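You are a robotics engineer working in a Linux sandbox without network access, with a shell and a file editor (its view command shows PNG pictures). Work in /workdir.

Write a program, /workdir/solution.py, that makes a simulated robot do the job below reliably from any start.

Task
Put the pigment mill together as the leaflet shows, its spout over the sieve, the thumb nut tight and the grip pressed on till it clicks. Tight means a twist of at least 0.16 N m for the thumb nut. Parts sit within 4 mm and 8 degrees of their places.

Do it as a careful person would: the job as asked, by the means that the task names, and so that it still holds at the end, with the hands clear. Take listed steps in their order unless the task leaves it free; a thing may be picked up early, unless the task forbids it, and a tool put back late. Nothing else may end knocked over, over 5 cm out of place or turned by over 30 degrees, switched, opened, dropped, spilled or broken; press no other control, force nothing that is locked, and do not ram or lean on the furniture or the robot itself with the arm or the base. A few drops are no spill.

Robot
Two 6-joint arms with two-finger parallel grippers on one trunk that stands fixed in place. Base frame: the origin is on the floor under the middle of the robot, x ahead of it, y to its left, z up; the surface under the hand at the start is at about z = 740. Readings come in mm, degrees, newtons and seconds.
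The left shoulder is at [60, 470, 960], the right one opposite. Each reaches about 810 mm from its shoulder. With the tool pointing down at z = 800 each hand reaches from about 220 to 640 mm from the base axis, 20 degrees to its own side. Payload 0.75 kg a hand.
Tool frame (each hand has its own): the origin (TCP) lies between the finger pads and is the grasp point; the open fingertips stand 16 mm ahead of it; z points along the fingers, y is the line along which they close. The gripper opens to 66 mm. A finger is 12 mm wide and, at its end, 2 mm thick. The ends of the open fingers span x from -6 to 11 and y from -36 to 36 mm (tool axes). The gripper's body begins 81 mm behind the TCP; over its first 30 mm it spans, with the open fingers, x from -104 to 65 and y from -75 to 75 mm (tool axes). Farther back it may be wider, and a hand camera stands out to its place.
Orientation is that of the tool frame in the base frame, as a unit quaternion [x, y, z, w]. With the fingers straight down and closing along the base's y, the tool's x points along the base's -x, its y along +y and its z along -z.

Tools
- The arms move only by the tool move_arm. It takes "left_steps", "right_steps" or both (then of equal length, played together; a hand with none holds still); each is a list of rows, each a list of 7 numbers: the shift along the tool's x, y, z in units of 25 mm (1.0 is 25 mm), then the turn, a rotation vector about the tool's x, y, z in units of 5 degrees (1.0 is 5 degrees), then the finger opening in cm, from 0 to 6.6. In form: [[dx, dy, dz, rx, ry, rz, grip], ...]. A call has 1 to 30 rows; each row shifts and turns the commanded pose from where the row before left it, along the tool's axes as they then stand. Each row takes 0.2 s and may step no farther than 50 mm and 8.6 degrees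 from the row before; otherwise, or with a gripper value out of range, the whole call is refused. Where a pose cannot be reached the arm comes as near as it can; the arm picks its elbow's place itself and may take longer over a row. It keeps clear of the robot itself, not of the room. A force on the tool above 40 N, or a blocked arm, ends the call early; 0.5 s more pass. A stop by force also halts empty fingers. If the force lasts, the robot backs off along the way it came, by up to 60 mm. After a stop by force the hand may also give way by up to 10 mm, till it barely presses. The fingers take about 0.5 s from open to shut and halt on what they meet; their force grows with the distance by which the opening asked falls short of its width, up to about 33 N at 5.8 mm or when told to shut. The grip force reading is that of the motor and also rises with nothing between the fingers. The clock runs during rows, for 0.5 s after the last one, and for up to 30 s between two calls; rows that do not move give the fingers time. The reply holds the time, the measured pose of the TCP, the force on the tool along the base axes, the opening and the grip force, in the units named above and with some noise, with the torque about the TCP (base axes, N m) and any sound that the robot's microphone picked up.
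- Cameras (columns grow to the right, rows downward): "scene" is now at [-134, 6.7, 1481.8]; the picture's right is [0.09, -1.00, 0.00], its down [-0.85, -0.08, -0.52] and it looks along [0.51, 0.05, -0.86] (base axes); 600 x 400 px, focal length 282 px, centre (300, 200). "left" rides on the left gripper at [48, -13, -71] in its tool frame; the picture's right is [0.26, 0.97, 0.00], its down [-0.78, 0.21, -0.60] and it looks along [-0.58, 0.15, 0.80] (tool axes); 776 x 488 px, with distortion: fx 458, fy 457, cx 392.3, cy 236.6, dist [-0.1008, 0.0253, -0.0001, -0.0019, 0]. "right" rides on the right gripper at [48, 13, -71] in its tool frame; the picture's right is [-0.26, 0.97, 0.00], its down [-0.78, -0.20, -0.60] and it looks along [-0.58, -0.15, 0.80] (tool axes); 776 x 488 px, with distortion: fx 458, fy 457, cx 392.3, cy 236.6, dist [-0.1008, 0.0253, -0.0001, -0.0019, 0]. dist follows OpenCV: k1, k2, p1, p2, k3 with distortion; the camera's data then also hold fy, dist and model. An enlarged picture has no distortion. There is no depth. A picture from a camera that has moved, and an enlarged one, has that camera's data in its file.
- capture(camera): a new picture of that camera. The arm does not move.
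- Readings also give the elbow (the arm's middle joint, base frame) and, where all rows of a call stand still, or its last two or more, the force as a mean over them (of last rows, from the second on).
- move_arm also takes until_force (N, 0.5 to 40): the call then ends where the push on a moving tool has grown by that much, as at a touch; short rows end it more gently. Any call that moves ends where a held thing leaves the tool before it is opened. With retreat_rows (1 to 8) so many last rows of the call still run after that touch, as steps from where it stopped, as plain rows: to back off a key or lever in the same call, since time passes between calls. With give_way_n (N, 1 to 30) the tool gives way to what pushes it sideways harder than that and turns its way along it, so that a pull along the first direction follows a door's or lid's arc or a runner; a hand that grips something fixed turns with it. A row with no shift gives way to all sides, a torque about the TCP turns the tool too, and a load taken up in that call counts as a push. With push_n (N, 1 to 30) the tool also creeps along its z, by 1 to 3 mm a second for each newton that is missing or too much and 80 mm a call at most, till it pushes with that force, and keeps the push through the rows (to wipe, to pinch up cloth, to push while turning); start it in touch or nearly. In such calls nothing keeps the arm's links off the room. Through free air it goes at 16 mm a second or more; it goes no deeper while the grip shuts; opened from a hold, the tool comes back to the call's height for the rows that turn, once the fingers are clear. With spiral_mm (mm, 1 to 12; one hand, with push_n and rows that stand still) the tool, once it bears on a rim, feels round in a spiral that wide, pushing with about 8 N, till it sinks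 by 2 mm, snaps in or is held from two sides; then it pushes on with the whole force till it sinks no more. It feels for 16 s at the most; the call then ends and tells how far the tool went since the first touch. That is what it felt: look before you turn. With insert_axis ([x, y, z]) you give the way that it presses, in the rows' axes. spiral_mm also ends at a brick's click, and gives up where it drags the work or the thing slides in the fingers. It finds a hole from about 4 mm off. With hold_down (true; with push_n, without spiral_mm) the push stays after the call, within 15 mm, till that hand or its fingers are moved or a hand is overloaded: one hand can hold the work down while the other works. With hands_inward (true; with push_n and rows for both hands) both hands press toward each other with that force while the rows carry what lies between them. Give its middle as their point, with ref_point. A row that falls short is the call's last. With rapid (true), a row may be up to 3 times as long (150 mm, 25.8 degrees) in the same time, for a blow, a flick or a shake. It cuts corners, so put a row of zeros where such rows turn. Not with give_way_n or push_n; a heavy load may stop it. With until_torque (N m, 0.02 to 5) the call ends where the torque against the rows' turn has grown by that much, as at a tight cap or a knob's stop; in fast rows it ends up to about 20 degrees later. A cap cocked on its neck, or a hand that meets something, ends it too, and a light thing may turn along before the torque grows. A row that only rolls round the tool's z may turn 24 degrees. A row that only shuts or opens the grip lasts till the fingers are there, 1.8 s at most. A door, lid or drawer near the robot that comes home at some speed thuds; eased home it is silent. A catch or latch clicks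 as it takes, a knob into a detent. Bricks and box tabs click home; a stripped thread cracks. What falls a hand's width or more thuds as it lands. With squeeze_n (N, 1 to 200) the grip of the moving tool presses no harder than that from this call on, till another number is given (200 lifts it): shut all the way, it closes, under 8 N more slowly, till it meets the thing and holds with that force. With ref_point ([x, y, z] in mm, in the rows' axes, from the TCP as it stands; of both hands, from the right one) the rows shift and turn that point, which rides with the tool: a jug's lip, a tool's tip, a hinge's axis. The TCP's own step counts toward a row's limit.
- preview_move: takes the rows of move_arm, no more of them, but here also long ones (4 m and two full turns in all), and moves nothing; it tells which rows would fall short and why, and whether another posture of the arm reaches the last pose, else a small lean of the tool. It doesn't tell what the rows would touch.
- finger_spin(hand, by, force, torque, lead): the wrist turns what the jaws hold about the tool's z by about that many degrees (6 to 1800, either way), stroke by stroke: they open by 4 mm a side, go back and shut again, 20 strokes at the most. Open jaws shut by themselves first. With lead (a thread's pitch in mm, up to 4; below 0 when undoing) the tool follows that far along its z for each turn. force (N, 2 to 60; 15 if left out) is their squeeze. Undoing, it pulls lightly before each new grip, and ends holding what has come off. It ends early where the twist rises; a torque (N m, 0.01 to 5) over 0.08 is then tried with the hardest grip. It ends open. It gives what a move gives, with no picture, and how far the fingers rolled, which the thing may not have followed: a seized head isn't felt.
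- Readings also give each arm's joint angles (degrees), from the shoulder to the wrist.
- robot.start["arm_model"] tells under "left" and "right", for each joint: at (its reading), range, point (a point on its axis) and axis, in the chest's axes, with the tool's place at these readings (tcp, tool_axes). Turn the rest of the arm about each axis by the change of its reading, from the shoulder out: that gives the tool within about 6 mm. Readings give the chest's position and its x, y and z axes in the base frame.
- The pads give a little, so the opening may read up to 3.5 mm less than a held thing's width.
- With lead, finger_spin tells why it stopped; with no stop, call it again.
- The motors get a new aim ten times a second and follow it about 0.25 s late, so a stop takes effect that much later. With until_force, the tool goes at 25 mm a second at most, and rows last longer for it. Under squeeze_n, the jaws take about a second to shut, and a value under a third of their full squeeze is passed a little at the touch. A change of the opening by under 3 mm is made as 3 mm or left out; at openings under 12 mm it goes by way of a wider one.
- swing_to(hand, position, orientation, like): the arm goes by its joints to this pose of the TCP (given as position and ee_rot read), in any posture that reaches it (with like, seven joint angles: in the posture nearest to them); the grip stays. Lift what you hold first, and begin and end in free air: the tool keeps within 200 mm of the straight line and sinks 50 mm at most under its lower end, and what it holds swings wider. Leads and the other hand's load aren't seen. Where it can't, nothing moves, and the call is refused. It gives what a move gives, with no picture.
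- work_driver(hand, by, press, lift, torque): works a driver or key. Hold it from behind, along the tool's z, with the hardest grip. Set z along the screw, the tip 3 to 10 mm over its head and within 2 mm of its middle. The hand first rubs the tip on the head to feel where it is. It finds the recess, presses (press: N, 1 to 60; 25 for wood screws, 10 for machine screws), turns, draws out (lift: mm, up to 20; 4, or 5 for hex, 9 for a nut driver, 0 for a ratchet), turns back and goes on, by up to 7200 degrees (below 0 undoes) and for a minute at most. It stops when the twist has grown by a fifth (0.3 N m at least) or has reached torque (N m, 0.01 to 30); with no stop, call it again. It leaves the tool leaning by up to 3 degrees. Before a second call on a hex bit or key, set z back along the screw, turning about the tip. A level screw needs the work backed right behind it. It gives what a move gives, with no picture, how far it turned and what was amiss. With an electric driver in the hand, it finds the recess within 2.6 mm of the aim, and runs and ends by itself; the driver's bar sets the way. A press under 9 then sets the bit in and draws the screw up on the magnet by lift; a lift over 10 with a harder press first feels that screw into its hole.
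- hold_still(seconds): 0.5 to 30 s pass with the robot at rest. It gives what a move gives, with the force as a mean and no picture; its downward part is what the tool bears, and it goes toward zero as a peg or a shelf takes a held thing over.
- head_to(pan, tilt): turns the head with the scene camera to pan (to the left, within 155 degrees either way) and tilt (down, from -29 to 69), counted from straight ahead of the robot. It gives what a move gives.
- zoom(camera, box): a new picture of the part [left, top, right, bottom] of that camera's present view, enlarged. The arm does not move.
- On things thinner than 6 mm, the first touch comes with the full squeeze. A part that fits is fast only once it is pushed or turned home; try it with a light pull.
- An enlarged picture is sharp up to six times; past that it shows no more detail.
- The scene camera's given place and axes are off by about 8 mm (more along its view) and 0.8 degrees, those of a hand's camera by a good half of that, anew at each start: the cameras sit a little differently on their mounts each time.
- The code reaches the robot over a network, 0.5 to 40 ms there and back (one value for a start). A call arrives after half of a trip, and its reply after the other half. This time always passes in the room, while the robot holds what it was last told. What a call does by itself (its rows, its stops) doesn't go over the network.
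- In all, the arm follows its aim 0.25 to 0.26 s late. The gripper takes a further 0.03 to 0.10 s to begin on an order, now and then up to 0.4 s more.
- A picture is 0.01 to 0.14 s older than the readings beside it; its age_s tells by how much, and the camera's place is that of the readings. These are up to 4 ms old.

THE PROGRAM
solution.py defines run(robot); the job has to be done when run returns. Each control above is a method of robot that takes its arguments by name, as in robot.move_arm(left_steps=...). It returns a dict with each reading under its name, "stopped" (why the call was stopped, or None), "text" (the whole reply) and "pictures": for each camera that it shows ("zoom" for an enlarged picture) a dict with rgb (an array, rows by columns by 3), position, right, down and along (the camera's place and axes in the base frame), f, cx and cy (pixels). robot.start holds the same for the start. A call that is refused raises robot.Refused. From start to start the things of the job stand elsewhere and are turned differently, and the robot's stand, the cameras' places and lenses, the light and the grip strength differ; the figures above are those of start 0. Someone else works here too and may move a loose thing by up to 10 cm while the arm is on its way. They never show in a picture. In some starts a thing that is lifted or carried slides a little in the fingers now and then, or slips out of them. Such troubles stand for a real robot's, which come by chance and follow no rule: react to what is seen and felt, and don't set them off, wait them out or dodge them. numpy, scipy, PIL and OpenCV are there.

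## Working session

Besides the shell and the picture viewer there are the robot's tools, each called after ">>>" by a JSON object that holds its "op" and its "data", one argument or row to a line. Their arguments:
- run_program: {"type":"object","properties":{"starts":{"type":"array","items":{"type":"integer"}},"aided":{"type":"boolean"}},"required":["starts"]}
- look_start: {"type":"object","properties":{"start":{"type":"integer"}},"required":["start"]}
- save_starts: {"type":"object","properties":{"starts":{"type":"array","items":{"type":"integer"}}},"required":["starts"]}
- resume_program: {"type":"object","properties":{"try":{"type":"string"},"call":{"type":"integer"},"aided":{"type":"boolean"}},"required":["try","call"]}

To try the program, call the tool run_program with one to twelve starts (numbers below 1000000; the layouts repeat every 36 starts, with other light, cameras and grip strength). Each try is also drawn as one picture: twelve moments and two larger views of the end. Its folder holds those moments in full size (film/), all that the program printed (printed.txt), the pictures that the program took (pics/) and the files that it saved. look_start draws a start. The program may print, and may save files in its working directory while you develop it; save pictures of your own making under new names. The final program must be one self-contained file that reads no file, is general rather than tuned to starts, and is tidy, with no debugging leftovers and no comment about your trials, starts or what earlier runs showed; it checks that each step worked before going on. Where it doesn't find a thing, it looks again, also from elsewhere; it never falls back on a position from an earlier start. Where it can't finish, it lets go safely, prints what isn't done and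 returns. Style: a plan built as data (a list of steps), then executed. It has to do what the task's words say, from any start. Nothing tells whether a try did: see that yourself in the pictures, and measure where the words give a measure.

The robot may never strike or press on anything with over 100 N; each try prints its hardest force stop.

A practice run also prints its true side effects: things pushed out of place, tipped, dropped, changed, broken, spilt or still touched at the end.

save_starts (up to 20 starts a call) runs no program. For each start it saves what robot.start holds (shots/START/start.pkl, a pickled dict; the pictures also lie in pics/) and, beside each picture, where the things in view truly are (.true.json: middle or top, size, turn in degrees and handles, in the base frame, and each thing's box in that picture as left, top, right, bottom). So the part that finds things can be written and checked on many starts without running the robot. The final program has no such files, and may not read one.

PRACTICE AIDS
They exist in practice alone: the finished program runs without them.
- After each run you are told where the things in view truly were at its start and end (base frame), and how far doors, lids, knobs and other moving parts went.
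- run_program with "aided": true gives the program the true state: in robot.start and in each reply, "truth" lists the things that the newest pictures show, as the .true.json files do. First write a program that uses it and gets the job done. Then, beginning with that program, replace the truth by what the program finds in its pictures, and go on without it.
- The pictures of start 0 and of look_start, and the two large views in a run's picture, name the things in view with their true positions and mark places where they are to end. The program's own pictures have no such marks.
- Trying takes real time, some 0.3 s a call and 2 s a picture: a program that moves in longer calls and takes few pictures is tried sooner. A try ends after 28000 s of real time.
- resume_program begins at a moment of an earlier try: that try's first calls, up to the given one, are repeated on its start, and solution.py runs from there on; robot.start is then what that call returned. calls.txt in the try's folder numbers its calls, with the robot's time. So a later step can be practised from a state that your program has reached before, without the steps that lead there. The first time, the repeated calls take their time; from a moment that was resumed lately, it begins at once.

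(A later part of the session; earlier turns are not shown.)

```bash
cd /workdir && ls && wc -l src/*.py solution.py && cat dev/e1.py && cat dev/hooks.py && cat dev/build.py
```

```text
data
dev
leaf.png
m.png
m2.png
m_scene.png
pics
runs
shots
solution.py
src
start0
   255 src/a_geometry.py
   217 src/b_vision.py
   236 src/c_shapes.py
   291 src/d_arm.py
   311 src/e_plan.py
   252 src/f_find.py
   545 src/g_job.py
  2174 solution.py
  4281 total
def body(robot):
    execute(Fitter(robot), PLAN)

# ---------------- DEV HOOKS ----------------
import pickle, time, os, traceback, sys
np.set_printoptions(precision=2, suppress=True, linewidth=250)
DEV = dict(n=0, calls=0, t=0, truth={}, log=None, t0=time.time(), draw=True)
def log(*a):
    if DEV['log'] is None: DEV['log'] = open('log.txt', 'w')
    print(f"[{DEV['calls']} {DEV['t']:.0f}s {time.time()-DEV['t0']:.0f}]", *a, file=DEV['log'], flush=True)
def dev_reply(control, arguments, reply):
    DEV['calls'] += 1; DEV['t'] = reply.get('t', DEV['t']); DEV['last'] = reply
    for t in reply.get('truth', []): DEV['truth'][t['name']] = t
    extra = [l for l in reply['text'].split('\n') if not l.startswith(('t:', 'left', 'right', 'chest', 'head'))]
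    if control not in ('capture', 'zoom') and (extra or reply['stopped']): log('REPLY', control, reply['stopped'], extra)
def dev_save(tag, data):
    DEV['n'] += 1; pickle.dump(data, open(f"{DEV['n']:03d}_{tag}.pkl", 'wb'))
def dev_draw(tag, view, bodies, things, info=''):
    DEV['n'] += 1
    if info != '': log(f"#{DEV['n']}", tag, *[np.round(x, 2) for x in info])
    if not DEV['draw']: return
    k = 2 if view.size[0] < 1000 else 1
    im = cv2.resize(np.ascontiguousarray(view.rgb), None, fx=k, fy=k, interpolation=cv2.INTER_CUBIC)
    for i, b in enumerate(bodies):
        for p in outline(view, b, things, spacing=6, most=700)[1]:
            cv2.circle(im, tuple(np.round(((p + .5) * k - .5) * 8).astype(int).tolist()), 10, (0, 255, 0) if i == 0 else (0, 255, 255), -1, cv2.LINE_AA, 3)
    os.makedirs('v', exist_ok=True); cv2.imwrite(f"v/{DEV['n']:03d}_{tag.replace(' ', '_')}.jpg", im[..., ::-1], [1, 88])
TRUE = {'cup': 'china cup', 'sieve': 'brass sieve', 'pan': 'copper pan', 'bed stone': 'grey bed stone', 'runner stone': 'red runner stone', 'crank': 'crank arm', 'collar': 'brass collar', 'thumb nut': 'thumb nut', 'grip': 'wooden grip'}
def true_pose(part, t, az=0):
    c = part.shape.corners; mid = (c.min(0) + c.max(0)) / 2
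    return pose(t['centre']) @ (rz(az) @ ry(t['tilt']) @ rz(-az) if t['tilt'] else np.eye(4)) @ rz(t['yaw']) @ pose(-mid)
class P(pickle.Pickler):
    def persistent_id(s, o): return 'robot' if o is DEV['robot'] else None
class U(pickle.Unpickler):
    def persistent_load(s, pid): return DEV['robot']
    def find_class(s, m, n): return globals()[n] if m == '<run_path>' else super().find_class(m, n)
def checkpoint(f, tag):
    import types
    m = types.ModuleType('<run_path>'); m.__dict__.update(globals()); old = sys.modules.get('<run_path>'); sys.modules['<run_path>'] = m
    P(open(f"ck_{tag.replace(' ', '_')}.pkl", 'wb')).dump((f, DEV['calls'], DEV['truth'])); log('CHECKPOINT', tag, DEV['calls'])
def restore(path):
    f, DEV['calls'], DEV['truth'] = U(open(path, 'rb')).load()
    fresh = mill_parts(); f.bench.deck = f.bench.fixtures[1]; f.__dict__.setdefault('clicks_before', 0)
    for n, p in f.parts.items():
        p.__dict__.setdefault('on_mill', False); p.__dict__.setdefault('missed_at', [])
        p.__dict__.update({k: v for k, v in fresh[n].__dict__.items() if k not in ('T', 'parent', 'found', 'seated', 'on_mill', 'missed_at')})
    f.bench.stand.shape = stand_shape()
    for a in f.arms:
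        a.__dict__.setdefault('push', 0.0); a.read(DEV['robot'].start)
        if not hasattr(a, 'lens'):
            import json
            a.lens = View(dict(json.load(open(os.path.dirname(path) + f'/pics/000_{a.name}.json')), rgb=np.zeros((488, 776, 3), np.uint8)), a.camera); a.extra[:] = 0
    return f
def lag(a): return backward(a.side, a.aim) - a.q
def main(robot, body):
    DEV['robot'] = robot
    for t in robot.start.get('truth', []): DEV['truth'][t['name']] = t
    try: body(robot)
    except Exception: log(traceback.format_exc()); print(traceback.format_exc()[-200:])
    pickle.dump(DEV.get('lag', []), open('lag.pkl', 'wb'))
def run(robot): main(robot, body)
def dev_truth(f, part):
    T = DEV['truth']; t = T.get(TRUE[part.name])
    if t is None or 'mill stand' not in T: return ''
    s = T['mill stand']; S = pose(s['centre']) @ rz(s['yaw']) @ shift(-40, 0, -83)
    c = part.shape.corners; mine = inv(f.bench.stand.world) @ part.world
    return f"true {apply(inv(S), t['centre'])} yaw {wrap(t['yaw'] - s['yaw'], part.symmetry or 360):.0f} tilt {t['tilt']} | mine {apply(mine, (c.min(0) + c.max(0)) / 2)} yaw {wrap(heading(mine[:3, 0]), part.symmetry or 360):.1f} tilt {lean(mine):.1f}"
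import sys,glob
mode=sys.argv[1]
src=''.join(open(f).read() for f in sorted(glob.glob('/workdir/src/*.py')))
if mode=='final':
    src='\n'.join(l for l in src.split('\n') if not l.endswith('#DEV')).rstrip()+'\n'
else:
    src+=open('/workdir/dev/hooks.py').read()+open(f'/workdir/dev/{mode}.py').read()
compile(src,'solution.py','exec'); open('/workdir/solution.py','w').write(src)
```

```bash
cd /workdir && cat src/g_job.py
```

```text
# ----------------------------------------------------------------------------
# The work
# ----------------------------------------------------------------------------

FIRST_STROKE = 40.0
TWIST = 0.27


class Fitter:
    def __init__(self, robot):
        self.link = Link(robot)
        self.bench = Bench(self.link)
        self.lookout = Lookout(self.bench)
        self.arms, self.parts = self.link.arms, self.bench.parts
        self.handy, self.clicks_before = None, 0

    # Getting ready

    def survey(self):
        for arm in self.arms:
            arm.take_stock()
            self.bench.park(arm)
        self.lookout.find_stand()
        self.lookout.find_parts()

    def find_camera(self, arm):
        """Finds where the hand's camera sits from the fingers' outlines."""
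        pairs = []
        for opening in (WIDE_OPEN, 40, 16):
            arm.grip(opening, rest=3)
            view = arm.look()
            fingers = [Frame(finger.T, arm.tool, finger.shape) for finger in arm.fingers]
            if not pairs:
                outlines = [outline(view, finger, fingers)[1:] for finger in fingers]
                _, offset = best_shifts(slide(view, *map(np.concatenate, zip(*outlines)), 60, 4), 4, 1)[0]
                middle = view.pixels(arm.tool.T[:3, 3])
                arm.camera.T[:3, 3] += (view.ray(middle) - view.ray(middle + offset)) @ arm.tool.T[:3, :3] * 90
            pairs += [(view, finger) for finger in fingers]
        fit(pairs, {arm.camera: (4, 0.3)}, reaches=(30, 20, 12, 8))
        scores = fit(pairs, {arm.camera: (2, 0.2)}, reaches=(4, 2, 2))
        log(arm.name, 'camera', arm.camera.T[:3, 3], np.array(scores)[:, 0])  #DEV
        arm.grip(WIDE_OPEN)
        return np.median([score for score, _ in scores]) > 0.6

    def sight_stand(self, arm):
        """Calibrates an arm by one more picture of the stand."""
        bench, view, things = self.bench, arm.look(), self.bench.solids()
        bodies, expected, results = [bench.stand, bench.brackets], arm.tool.T, []
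        for _, middle, offset in matches(view, bench.stand, things, 40 if len(arm.sightings) > 1 else 110, count=3):
            arm.tool.T = expected
            swing_camera(view, arm.tool, middle, offset)
            fit([(view, body) for body in bodies], {arm.tool: (10, 3)}, things, (16, 12, 8, 6))
            scores = fit([(view, body) for body in bodies], {arm.tool: (5, 1.5)}, things, (4, 3, 2))
            results.append((np.average([s for s, _ in scores], weights=[n + 1 for _, n in scores]), arm.tool.T))
        score, arm.tool.T = max(results, key=lambda result: result[0], default=(0, expected))
        dev_draw('calib', view, bodies, things, (score, gap(expected, arm.tool.T)))  #DEV
        if score > 0.45:
            arm.calibrate(arm.tool.T, apply(bench.stand.world, (25, 0, 50)))
        arm.tool.T = arm.tool_at(arm.q)

    def calibrate(self, side):
        arm = self.arms[side == "right"]
        bench, target = self.bench, apply(self.bench.stand.world, (25, 0, 50))
        postures, _ = bench.viewpoints(arm, target, (240, 300, 370), (-30, -15, 0, 15, 30), 40, bench.other(arm).bodies())
        postures = postures[np.abs(postures[:, 5]) < 100]
        visited, camera_found = [], False
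        while len(arm.sightings) < 6:
            if len(visited) >= min(12, len(postures)):
                raise Trouble(f"the {arm.name} hand does not see the stand")
            if visited:
                novelty = norm((postures[:, None] - visited) * (3, 2, 1.5, 1, 1, 0.5), axis=2).min(1)
            else:
                novelty = -norm(postures[:, 3:] - (0, 70, 0), axis=1)
            visited.append(postures[novelty.argmax()])
            bench.travel(arm, visited[-1], margin=35.0)
            camera_found = camera_found or self.find_camera(arm)
            if camera_found:
                self.sight_stand(arm)
        bench.park(arm)

    # Taking a part

    def locate(self, part):
        """Looks over the loose parts with the head, and for this one with the hands if the head does not see it."""
        bench = self.bench
        for arm in self.arms:
            bench.park(arm)
        self.lookout.find_parts(part)
        places = apply(bench.board.world, at_height(list(itertools.product((-270, -50, 160, 370), (-190, 110))), 0))
        for place in sorted(places, key=lambda place: norm(place - part.centre)):
            if part.found:
                return
            options = [(strain(q) + 6 * sight[2], arm, q) for arm in self.arms
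                       for q, sight in zip(*bench.viewpoints(arm, place, (300, 360), range(-30, 31, 15), 30))]
            if options:
                _, arm, q = min(options, key=lambda option: option[0])
                bench.park(bench.other(arm))
                arm.opening = WIDE_OPEN
                bench.travel(arm, q, margin=30.0)
                Search(bench, arm.look()).find(part)
        if not part.found:
            raise Trouble(f"the {part.name} is nowhere to be seen")

    def spot(self, arm, part, reach):
        """Looks for a loose part within reach mm of where it is thought to lie."""
        view, things = arm.look(), self.bench.solids()
        expected, centre, results = part.T, part.centre, []
        pixel = view.pixels(centre)
        for _, _, offset in matches(view, part, things, reach * view.f[0] / norm(centre - view.frame.world[:3, 3]), count=3):
            part.T = pose(level_point(view, pixel + offset, centre[2]) - centre) @ expected
            fit([(view, part)], {part: (4, 4, 4 if part.on_mill else 1.5, 4, 4, 4)}, things, (16, 10, 6))
            score = fit([(view, part)], {part: (2, 2, 1, 2, 2, 2)}, things, (4, 3, 2))[0][0]
            results.append((score, part.T))
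        score, part.T = max(results, key=lambda result: result[0], default=(0, expected))
        if score < 0.5:
            score, part.T = max((score, part.T), Search(self.bench, view).match_near(part, centre, reach), key=lambda result: result[0])
        dev_draw('spot ' + part.name, view, [part], things, (score, gap(expected, part.T)))  #DEV
        log('  ', dev_truth(self, part))  #DEV
        if score < 0.42:
            part.T, part.found = expected, False
            part.missed_at.append(centre)
            raise Trouble(f"the {part.name} is not where it was")

    def see_in_hand(self, arm, view=None):
        """Finds how the held part sits between the fingers."""
        part, view, things = arm.held, view or arm.look(), self.bench.solids()
        expected, results = part.T, []
        pixel, distance = view.pixels(part.centre), norm(part.centre - view.frame.world[:3, 3])
        for offset in [(0, 0)] + [offset for _, _, offset in matches(view, part, things, 50, count=2)]:
            part.T = pose((view.ray(pixel + offset) - view.ray(pixel)) @ arm.tool.T[:3, :3] * distance) @ expected
            fit([(view, part)], {part: (3, 1, 3, 4, 7, 4)}, things, (20, 14, 9, 6))
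            results.append((fit([(view, part)], {part: (1.5, 2.5)}, things, (4, 3, 2))[0][0], part.T))
        score, part.T = max(results, key=lambda result: result[0])
        dev_draw('hand ' + part.name, view, [part], things, (score, gap(expected, part.T)))  #DEV
        return score

    def pick(self, part, arm, index):
        bench, grasp, width = self.bench, part.grasps[index], part.widths[index]
        bench.park(bench.other(arm))
        arm.opening, planned = opening_for(width), part.world
        bench.reach(arm, planned @ grasp @ shift(z=-BACK_OFF))
        self.spot(arm, part, 25)
        moved = gap(planned @ pose(part.hold), part.world @ pose(part.hold))
        if norm(moved[:3]) > 12 or norm(moved[3:]) > 20:
            raise Trouble(f"the {part.name} lies otherwise than planned for")
        arm.line(part.world @ grasp @ shift(z=-22), step=12)
        self.spot(arm, part, 8)
        arm.settle(part.world @ grasp, within=1.2, tries=2, step=6)
        arm.grip(0, rest=3)
        log('width', arm.width)  #DEV
        if not width - 5 < arm.width < width + 4 or arm.width < 0.5:
            raise Trouble(f"the fingers missed the {part.name}")
        arm.held, part.parent, part.T = part, arm.tool, inv(grasp)
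        self.lift(arm)
        if self.see_in_hand(arm) < 0.35:
            raise Trouble(f"the {part.name} is not seen in the hand")

    def lift(self, arm):
        """Lifts the held part clear. One that sticks on the mill is let go."""
        part, start, rise = arm.held, arm.tool.T, self.bench.rise(arm.held)
        if not self.bench.over_seat(part):
            return arm.line(lifted(start, rise), step=7, rest=2)
        for height in np.linspace(0, rise, int(rise / 20) + 2)[1:]:
            arm.line(lifted(start, height), step=4, rest=2, learn=False)
            if arm.tool.T[2, 3] < start[2, 3] + height - 11:
                arm.take_stock()
                self.release(arm)
                raise Trouble(f"the {part.name} sticks on the mill")

    def release(self, arm):
        part = arm.held
        arm.held, part.T, part.parent = None, part.world, None
        part.on_mill = self.bench.over_seat(part)
        arm.grip(opening_for(part.widths[0]), rest=2)

    def withdraw(self, arm):
        arm.line(arm.tool.T @ shift(z=-BACK_OFF), step=10, rest=2)

    # Putting a part in its place

    def watch(self, arm, target, tools):
        """Brings the other hand to where its camera sees the target from the side."""
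        watcher = self.bench.other(arm)
        working = [body for tool in tools for body in arm.bodies(arm.joints_for(tool))]
        postures, sights = self.bench.viewpoints(watcher, target, (210, 260, 330, 420), (20, 30, 40, 50), 30, working)
        if not len(postures):
            raise Trouble("no place to watch from")
        eyes = (watcher.tool_at(postures) @ watcher.camera.T)[:, :3, 3]
        own = unit(np.cross(target - (tools[0] @ arm.camera.T)[:3, 3], UP))
        marks = target + np.vstack([at_height(polygon(14, 6), z) for z in (-12, 6)])
        screens = arm.bodies(arm.joints_for(tools[0])) + [self.bench.stand]
        hidden = np.array([1 - visible_from(eye, marks, screens).mean() for eye in eyes])
        costs = strain(postures) + 4 * hidden + 3 * (1 - np.abs(sights @ own)) + norm(eyes - target, axis=1) / 150
        log('watch', costs.min().round(2), 'hidden', hidden[costs.argmin()].round(2), 'sight', sights[costs.argmin()], 'dist', norm(eyes - target, axis=1)[costs.argmin()].round())  #DEV
        watcher.opening = WIDE_OPEN
        self.bench.travel(watcher, postures[costs.argmin()], margin=25.0)

    def measure(self, arm, part, rough=False):
        """Fits a part, the mill and both hands to a picture from each hand. Returns how well the part matches."""
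        bench, watcher = self.bench, self.bench.other(arm)
        views = [arm.look(), watcher.close_up(part.world[:3, 3] - 20 * UP, 85)]
        seated = [other for other in self.parts.values() if other.seated and other is not part]
        for other in seated:
            bench.set_seated(other)
        things = bench.solids()
        pairs = [(view, body) for body in [part, bench.stand] + seated for view in views]
        before = [frame.T for frame in (arm.tool, watcher.tool, part)]  #DEV
        if rough:
            if arm.held is part:
                self.see_in_hand(arm, views[0])
            fit(pairs, {arm.tool: (2.5, 0.4), watcher.tool: (3, 0.5), part: (0.7, 1.0)}, things, (22, 15, 10), spacing=9)
        spreads = {other: (other.play[0],) * 2 + (0.25, 0.3, 0.3, other.play[1]) for other in seated}
        scores = fit(pairs, {arm.tool: (1.0, 0.2), watcher.tool: (1.5, 0.3), part: (1.0, 1.5), **spreads}, things, (8, 5, 3, 2))
        for view in views: dev_draw('measure ' + part.name, view, [part, bench.stand] + seated, things, (np.array(scores)[:, 0], *[gap(T, f.T) for T, f in zip(before, (arm.tool, watcher.tool, part))]) if view is views[0] else '')  #DEV
        for hand in self.arms:
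            hand.set_trim(hand.tool.T)
        return max(scores[0][0], scores[1][0])

    def align(self, arm, height, within):
        """Brings the held part over its seat, at this height, by what both cameras see."""
        part = arm.held
        for attempt in range(4):
            believed = part.world
            if self.measure(arm, part, rough=attempt == 0) < 0.35:
                raise Trouble(f"the {part.name} is not seen in the hand")
            goal = part.nearest(lifted(self.bench.seat(part), height))
            miss, surprise = gap(part.world, goal), gap(believed, part.world)
            log(' align', miss, 'surprise', surprise, dev_truth(self, part))  #DEV
            if norm(miss[:2]) < within and abs(miss[2]) < 3.5 and norm(miss[3:]) < 1.5:
                return
            arm.settle(goal @ inv(part.T), within, tries=2, step=5)
            if norm(surprise[:3]) < within / 2 and norm(miss[:3]) < 6:
                return

    def stir(self, arm, target, radius, turn):
        """Leads the held part round the target in a spiral, turning it to and fro, so that it finds its way in."""
        t = np.linspace(0, 1, 20)
        size = np.minimum(np.minimum(0.35 + t, 6 * (1 - t)), 1)
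        tools = [target @ shift(*(s * radius * np.array([np.cos(a), np.sin(a)]))) @ rz(s * turn * np.sin(0.7 * a)) @ inv(arm.held.T)
                 for s, a in zip(size, 6 * np.pi * t)]
        arm.follow(arm.joints_for(np.array(tools)), learn=False)

    def lower(self, arm, target, floor, tight=()):
        """Lowers the held part till it is floor mm above the target, gently at the heights where the fit gets tight.

        Returns the height that it got to."""
        part, target, stalls = arm.held, arm.held.nearest(target), 0

        def height():
            return part.world[2, 3] - target[2, 3]

        while height() > floor + 1.2 and stalls < 3:
            start = height()
            aim = max([floor - 2.5, start - 20] + [min(level, start) - 4.5 - stalls for level in tight if start > level - 5])
            arm.line(lifted(target, aim) @ inv(part.T), step=4, rest=0, learn=False)
            log('  lower', round(aim, 1), gap(lifted(target, aim), part.world))  #DEV
            if height() > max(aim + 3, floor + 1.2):
                self.stir(arm, lifted(target, aim), 1.5 + 0.75 * stalls, 2 + stalls if part.symmetry else 0)
                log('  stirred', gap(lifted(target, aim), part.world))  #DEV
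            stalls = stalls + 1 if height() > start - 1.5 else 0
        return height()

    def put_down(self, arm, target):
        part = arm.held
        self.bench.reach(arm, lifted(target, LIFT) @ inv(part.T))
        self.see_in_hand(arm)
        arm.settle(lifted(part.nearest(target), 7) @ inv(part.T), within=1.5, tries=2)
        arm.line(lifted(part.nearest(target), -3) @ inv(part.T), step=3, rest=0, learn=False)
        self.release(arm)
        part.T = part.nearest(pose((*part.T[:2, 3], target[2, 3]), target[:3, :3]))
        self.withdraw(arm)

    def hover(self, arm, seat, turn):
        """Brings the held part over its seat, and the other hand to where it can watch."""
        part = arm.held
        tools = [lifted(seat, rise) @ inv(part.T) for rise in (part.entry, part.clear + 25, 0)]
        self.bench.reach(arm, lifted(seat, part.clear + 18) @ inv(part.T))
        last = seat @ rz(turn) @ inv(part.T)
        self.watch(arm, lifted(seat, part.entry)[:3, 3], tools + [last, last @ shift(z=-BACK_OFF)])
        if part.clear > part.entry:
            self.align(arm, part.clear + 10, 2.5)
            arm.line(lifted(part.nearest(self.bench.seat(part)), part.entry + 7) @ inv(part.T), step=7)

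    def thread_on(self, arm):
        """Lowers the held part onto its seat."""
        part = arm.held
        for _ in range(5):
            self.align(arm, part.entry + 5, 1.2)
            height = self.lower(arm, self.bench.seat(part), 0, tight=(part.entry,))
            self.measure(arm, part, rough=True)
            log('height', height, self.bench.offset(part))  #DEV
            if self.bench.offset(part)[0] < 3:
                return
            arm.line(lifted(arm.tool.T, part.entry + 5 - height), step=4, rest=2, learn=False)
        raise Trouble(f"the {part.name} does not go on")

    def bring(self, part, turn=0.0):
        """Takes a part, by way of the board if need be, and holds it over its seat. Returns the arm that holds it."""
        for _ in range(4):
            stations, legs = self.bench.route(part, turn)
            _, arm, kind = legs[0]
            index = stations[0].best(arm, kind)
            target = stations[1].tools[stations[1].best(arm, kind)] @ inv(part.grasps[index])
            log(' grasp', arm.name, 'z', stations[0].tools[index][:3, 2], '->', (target @ part.grasps[index])[:3, 2], 'q', arm.joints_for(stations[0].tools[index]), arm.joints_for(target @ part.grasps[index]))  #DEV
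            self.pick(part, arm, index)
            if len(legs) == 1:
                self.hover(arm, target, turn)
                return arm
            self.put_down(arm, target)
        raise Trouble(f"the {part.name} could not be brought into a good grip")

    def leave(self, arm):
        """Lets go of the held part and checks that it sits in its place."""
        part = arm.held
        self.release(arm)
        self.withdraw(arm)
        part.found = self.measure(arm, part, rough=True) > 0.35
        log('SEATED', part.name, gap(part.nearest(self.bench.stand.world @ part.seat), part.world), dev_truth(self, part))  #DEV
        if not self.sits(part):
            raise Trouble(f"the {part.name} does not sit in its place")
        self.bench.set_seated(part)

    def sits(self, part):
        distance, angle = self.bench.offset(part)
        return part.found and distance < 3 and angle < 4.5

    def place(self, name):
        part = self.parts[name]
        self.locate(part)
        if self.sits(part):
            return self.bench.set_seated(part)
        arm = self.bring(part)
        self.thread_on(arm)
        self.leave(arm)

    # The thumb nut

    def arc(self, part, tool, angle, step):
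        """The tool poses, at most step degrees apart, of a turn about the part's seat."""
        seat = self.bench.seat(part)
        return np.array([seat @ rz(a) @ inv(seat) @ tool for a in np.linspace(0, angle, int(abs(angle) / step) + 2)])

    def start_thread(self, part):
        """Sets the nut on the spindle's tip and gives it a first turn."""
        arm = self.bring(part, turn=-FIRST_STROKE)
        for attempt in range(5):
            self.align(arm, part.entry + 5, 1.0)
            pressed = lifted(part.nearest(self.bench.seat(part)), THREAD_START - 3.5)
            arm.line(pressed @ inv(part.T), step=4, rest=0, learn=False)
            self.stir(arm, pressed, 1.5 + 0.3 * attempt, 0)
            self.measure(arm, part, rough=True)
            miss = gap(part.nearest(lifted(self.bench.seat(part), THREAD_START)), part.world)
            log('thread', miss, dev_truth(self, part))  #DEV
            if norm(miss[:2]) < 1.6 and miss[2] < 0.8 and norm(miss[3:]) < 4:
                break
            arm.line(lifted(arm.tool.T, 7), step=4, rest=2, learn=False)
        else:
            raise Trouble(f"the {part.name} does not find the thread")
        tools = self.arc(part, lifted(part.world, -2) @ inv(part.T), -FIRST_STROKE, 5)
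        arm.follow(arm.joints_for(tools[1:]), learn=False)
        self.release(arm)
        self.withdraw(arm)
        part.found = self.measure(arm, part, rough=True) > 0.35
        if not self.on_thread(part):
            raise Trouble(f"the {part.name} has not caught the thread")
        self.handy = arm

    def on_thread(self, part):
        return part.found and self.bench.over_seat(part) and self.bench.height(part) < THREAD_START + 1.2 and lean(part.world) < 5

    def screw_on(self, name):
        part = self.parts[name]
        self.locate(part)
        if not self.on_thread(part):
            self.start_thread(part)
        self.screw_tight(part)

    def screw_tight(self, part):
        """Turns the nut down stroke by stroke till the twist stops the hand twice in a row."""
        bench = self.bench
        arm, grasp, angle = bench.best_stroke(part, self.handy)
        log('strokes', arm.name, angle, grasp[:3, 2])  #DEV
        height, stops, idle, unseen = bench.height(part), 0, 0, np.inf

        def first_pose():
            return lifted(bench.seat(part), height) @ grasp

        bench.park(bench.other(arm))
        arm.opening = opening_for(part.widths[0])
        bench.reach(arm, first_pose() @ shift(z=-BACK_OFF))
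        self.watch(arm, part.centre, [*self.arc(part, first_pose(), -angle, 20), first_pose() @ shift(z=-BACK_OFF)])
        self.measure(arm, part, rough=True)
        arm.line(first_pose(), step=6)
        for _ in range(int(1.5 * THREAD_START / PITCH * 360 / angle) + 6):
            travel = PITCH * angle / 360
            if unseen > 400 or height < travel + 0.6:
                part.T = part.nearest(lifted(bench.seat(part), height))
                if self.measure(arm, part) < 0.35:
                    raise Trouble(f"the {part.name} is not seen on the spindle")
                height, unseen = bench.height(part), 0
                log('nut at', height, dev_truth(self, part))  #DEV
                idle += height < 0.45
                if height < 0.8 and (stops >= 2 or idle > 2 + 150 / angle):
                    self.withdraw(arm)
                    return bench.set_seated(part)
                if stops >= 4:
                    raise Trouble(f"the {part.name} binds before it is down")
                arm.settle(first_pose(), within=1.5, tries=1)
            tools = self.arc(part, first_pose(), -angle, 3 if height < travel + 0.4 else 7.9)
            arm.grip(0)
            if abs(arm.width - part.widths[0]) > 3.5:
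                raise Trouble(f"the fingers missed the {part.name}")
            stopped = arm.follow(arm.joints_for(tools[1:]), learn=False, until_torque=TWIST)["stopped"]
            log(' stroke', DEV['last'][arm.name + '_ft_torque'], gap(tools[-1], arm.tool.T))  #DEV
            arm.grip(part.widths[0] + 14)
            turned = min(np.linspace(0, angle, len(tools))[np.argmin([norm(gap(T, arm.tool.T)[3:]) for T in tools])], angle)
            if stopped:
                arm.take_stock()
            stops, unseen = (stops + 1, np.inf) if stopped else (0, unseen + angle)
            height = max(height - PITCH * turned / 360, 0)
            arm.follow(arm.joints_for(self.arc(part, first_pose(), -turned, 7.9)[-2::-1]))
        raise Trouble(f"the {part.name} does not get tight")

    # The grip

    def clicked(self):
        return self.link.clicks > self.clicks_before

    def press(self, arm, forces):
        """Presses straight down, harder and harder, till the click is heard or the fingers slide."""
        start, q = arm.tool.T, arm.q
        for arm.push in forces:
            arm.follow([q], rest=2, learn=False)
            log('push', arm.push, DEV['last'][arm.name + '_force'], gap(start, arm.tool.T), self.clicked())  #DEV
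            if self.clicked() or norm(gap(start, arm.tool.T)[:3]) > 4.5:
                break
        for arm.push in np.linspace(arm.push, 0, 4)[1:]:
            arm.follow([q], learn=False)

    def press_top(self, part):
        """Presses on the part's top with shut fingers, which bear more than their grip does."""
        bench = self.bench
        arm, touch = bench.best_press(part)
        bench.park(bench.other(arm))
        arm.opening = 0
        bench.reach(arm, lifted(part.world, LIFT) @ touch)
        self.watch(arm, part.centre, [lifted(part.world, rise) @ touch for rise in (0, LIFT)])
        part.found = self.measure(arm, part, rough=True) > 0.35
        if not self.sits(part):
            raise Trouble(f"the {part.name} is not on its pin")
        arm.settle(lifted(part.world, 5) @ touch, within=1.0, step=5)
        arm.line(lifted(part.world, -2) @ touch, step=3, learn=False)
        self.press(arm, range(8, 37, 4))
        arm.line(lifted(part.world, LIFT) @ touch, step=6, rest=2)

    def press_on(self, name):
        part = self.parts[name]
        if not part.seated:
            self.locate(part)
        if not self.sits(part):
            part.seated, arm = False, self.bring(part)
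            self.clicks_before = self.link.clicks
            self.thread_on(arm)
            self.press(arm, DEV.get('hold', (6, 9, 12, 15, 18)))  #DEV
            self.leave(arm)
        if not self.clicked():
            self.press_top(part)
        if not self.clicked():
            raise Trouble(f"the {part.name} has not clicked")

    # Ending a step, well or badly

    def stand_clear(self):
        for arm in self.arms:
            self.bench.park(arm)

    def free_hands(self):
        """Takes both hands away from the work; a part that is still held is put down on the board."""
        bench = self.bench
        for arm in sorted(self.arms, key=lambda arm: arm.held is not None):
            arm.take_stock()
            part = arm.held
            if part is not None and arm.width > 0.2 * part.widths[0]:
                self.see_in_hand(arm)
                self.lift(arm)
                self.put_down(arm, bench.resting_place(arm))
            else:
                if part is not None:
                    self.release(arm)
                    part.found = False
                elif arm.opening == 0:
                    arm.grip(opening_for(arm.width + 5), rest=2)
                if clearance(*arm.feelers(arm.q, arm.width), bench.obstacles(), cap=15.0)[0] < 15:
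                    self.withdraw(arm)
            bench.park(arm)


def attempt(action, *arguments):
    """Runs an action; returns what went wrong, if anything."""
    try:
        action(*arguments)
    except (Trouble, ArithmeticError, LookupError, ValueError, RuntimeError, cv2.error) as trouble:
        log('TROUBLE', action.__name__, arguments, trouble, '' if isinstance(trouble, Trouble) else traceback.format_exc())  #DEV
        return str(trouble) or type(trouble).__name__
    return None


PLAN = [
    ("find the stand and the parts", Fitter.survey),
    ("calibrate the left arm", Fitter.calibrate, "left"),
    ("calibrate the right arm", Fitter.calibrate, "right"),
    ("put the cup into the ring", Fitter.place, "cup"),
    ("put the sieve on the cup", Fitter.place, "sieve"),
    ("put the pan on the post, its spout over the sieve", Fitter.place, "pan"),
    ("put the bed stone on the post", Fitter.place, "bed stone"),
    ("put the runner stone on the bed stone", Fitter.place, "runner stone"),
    ("put the crank on the runner stone", Fitter.place, "crank"),
    ("put the collar on the crank", Fitter.place, "collar"),
    ("screw the thumb nut tight", Fitter.screw_on, "thumb nut"),
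    ("press the grip on till it clicks", Fitter.press_on, "grip"),
    ("take the hands away", Fitter.stand_clear),
]
TRIES = 6


def execute(fitter, plan):
    for number, (words, action, *arguments) in enumerate(plan):
        for _ in range(TRIES):
            trouble = attempt(action, fitter, *arguments)
            if trouble is None:
                break
            print(f"Could not {words}: {trouble}.")
            any(attempt(fitter.free_hands) is None for _ in range(3))
            checkpoint(fitter, f'trouble{DEV["calls"]}')  #DEV
        else:
            print("Not done: " + "; ".join(step[0] for step in plan[number:]) + ".")
            return
        checkpoint(fitter, f'{len(PLAN) - len(plan) + number + 1}')  #DEV
    print("The mill is put together.")


def run(robot):
    execute(Fitter(robot), PLAN)
```

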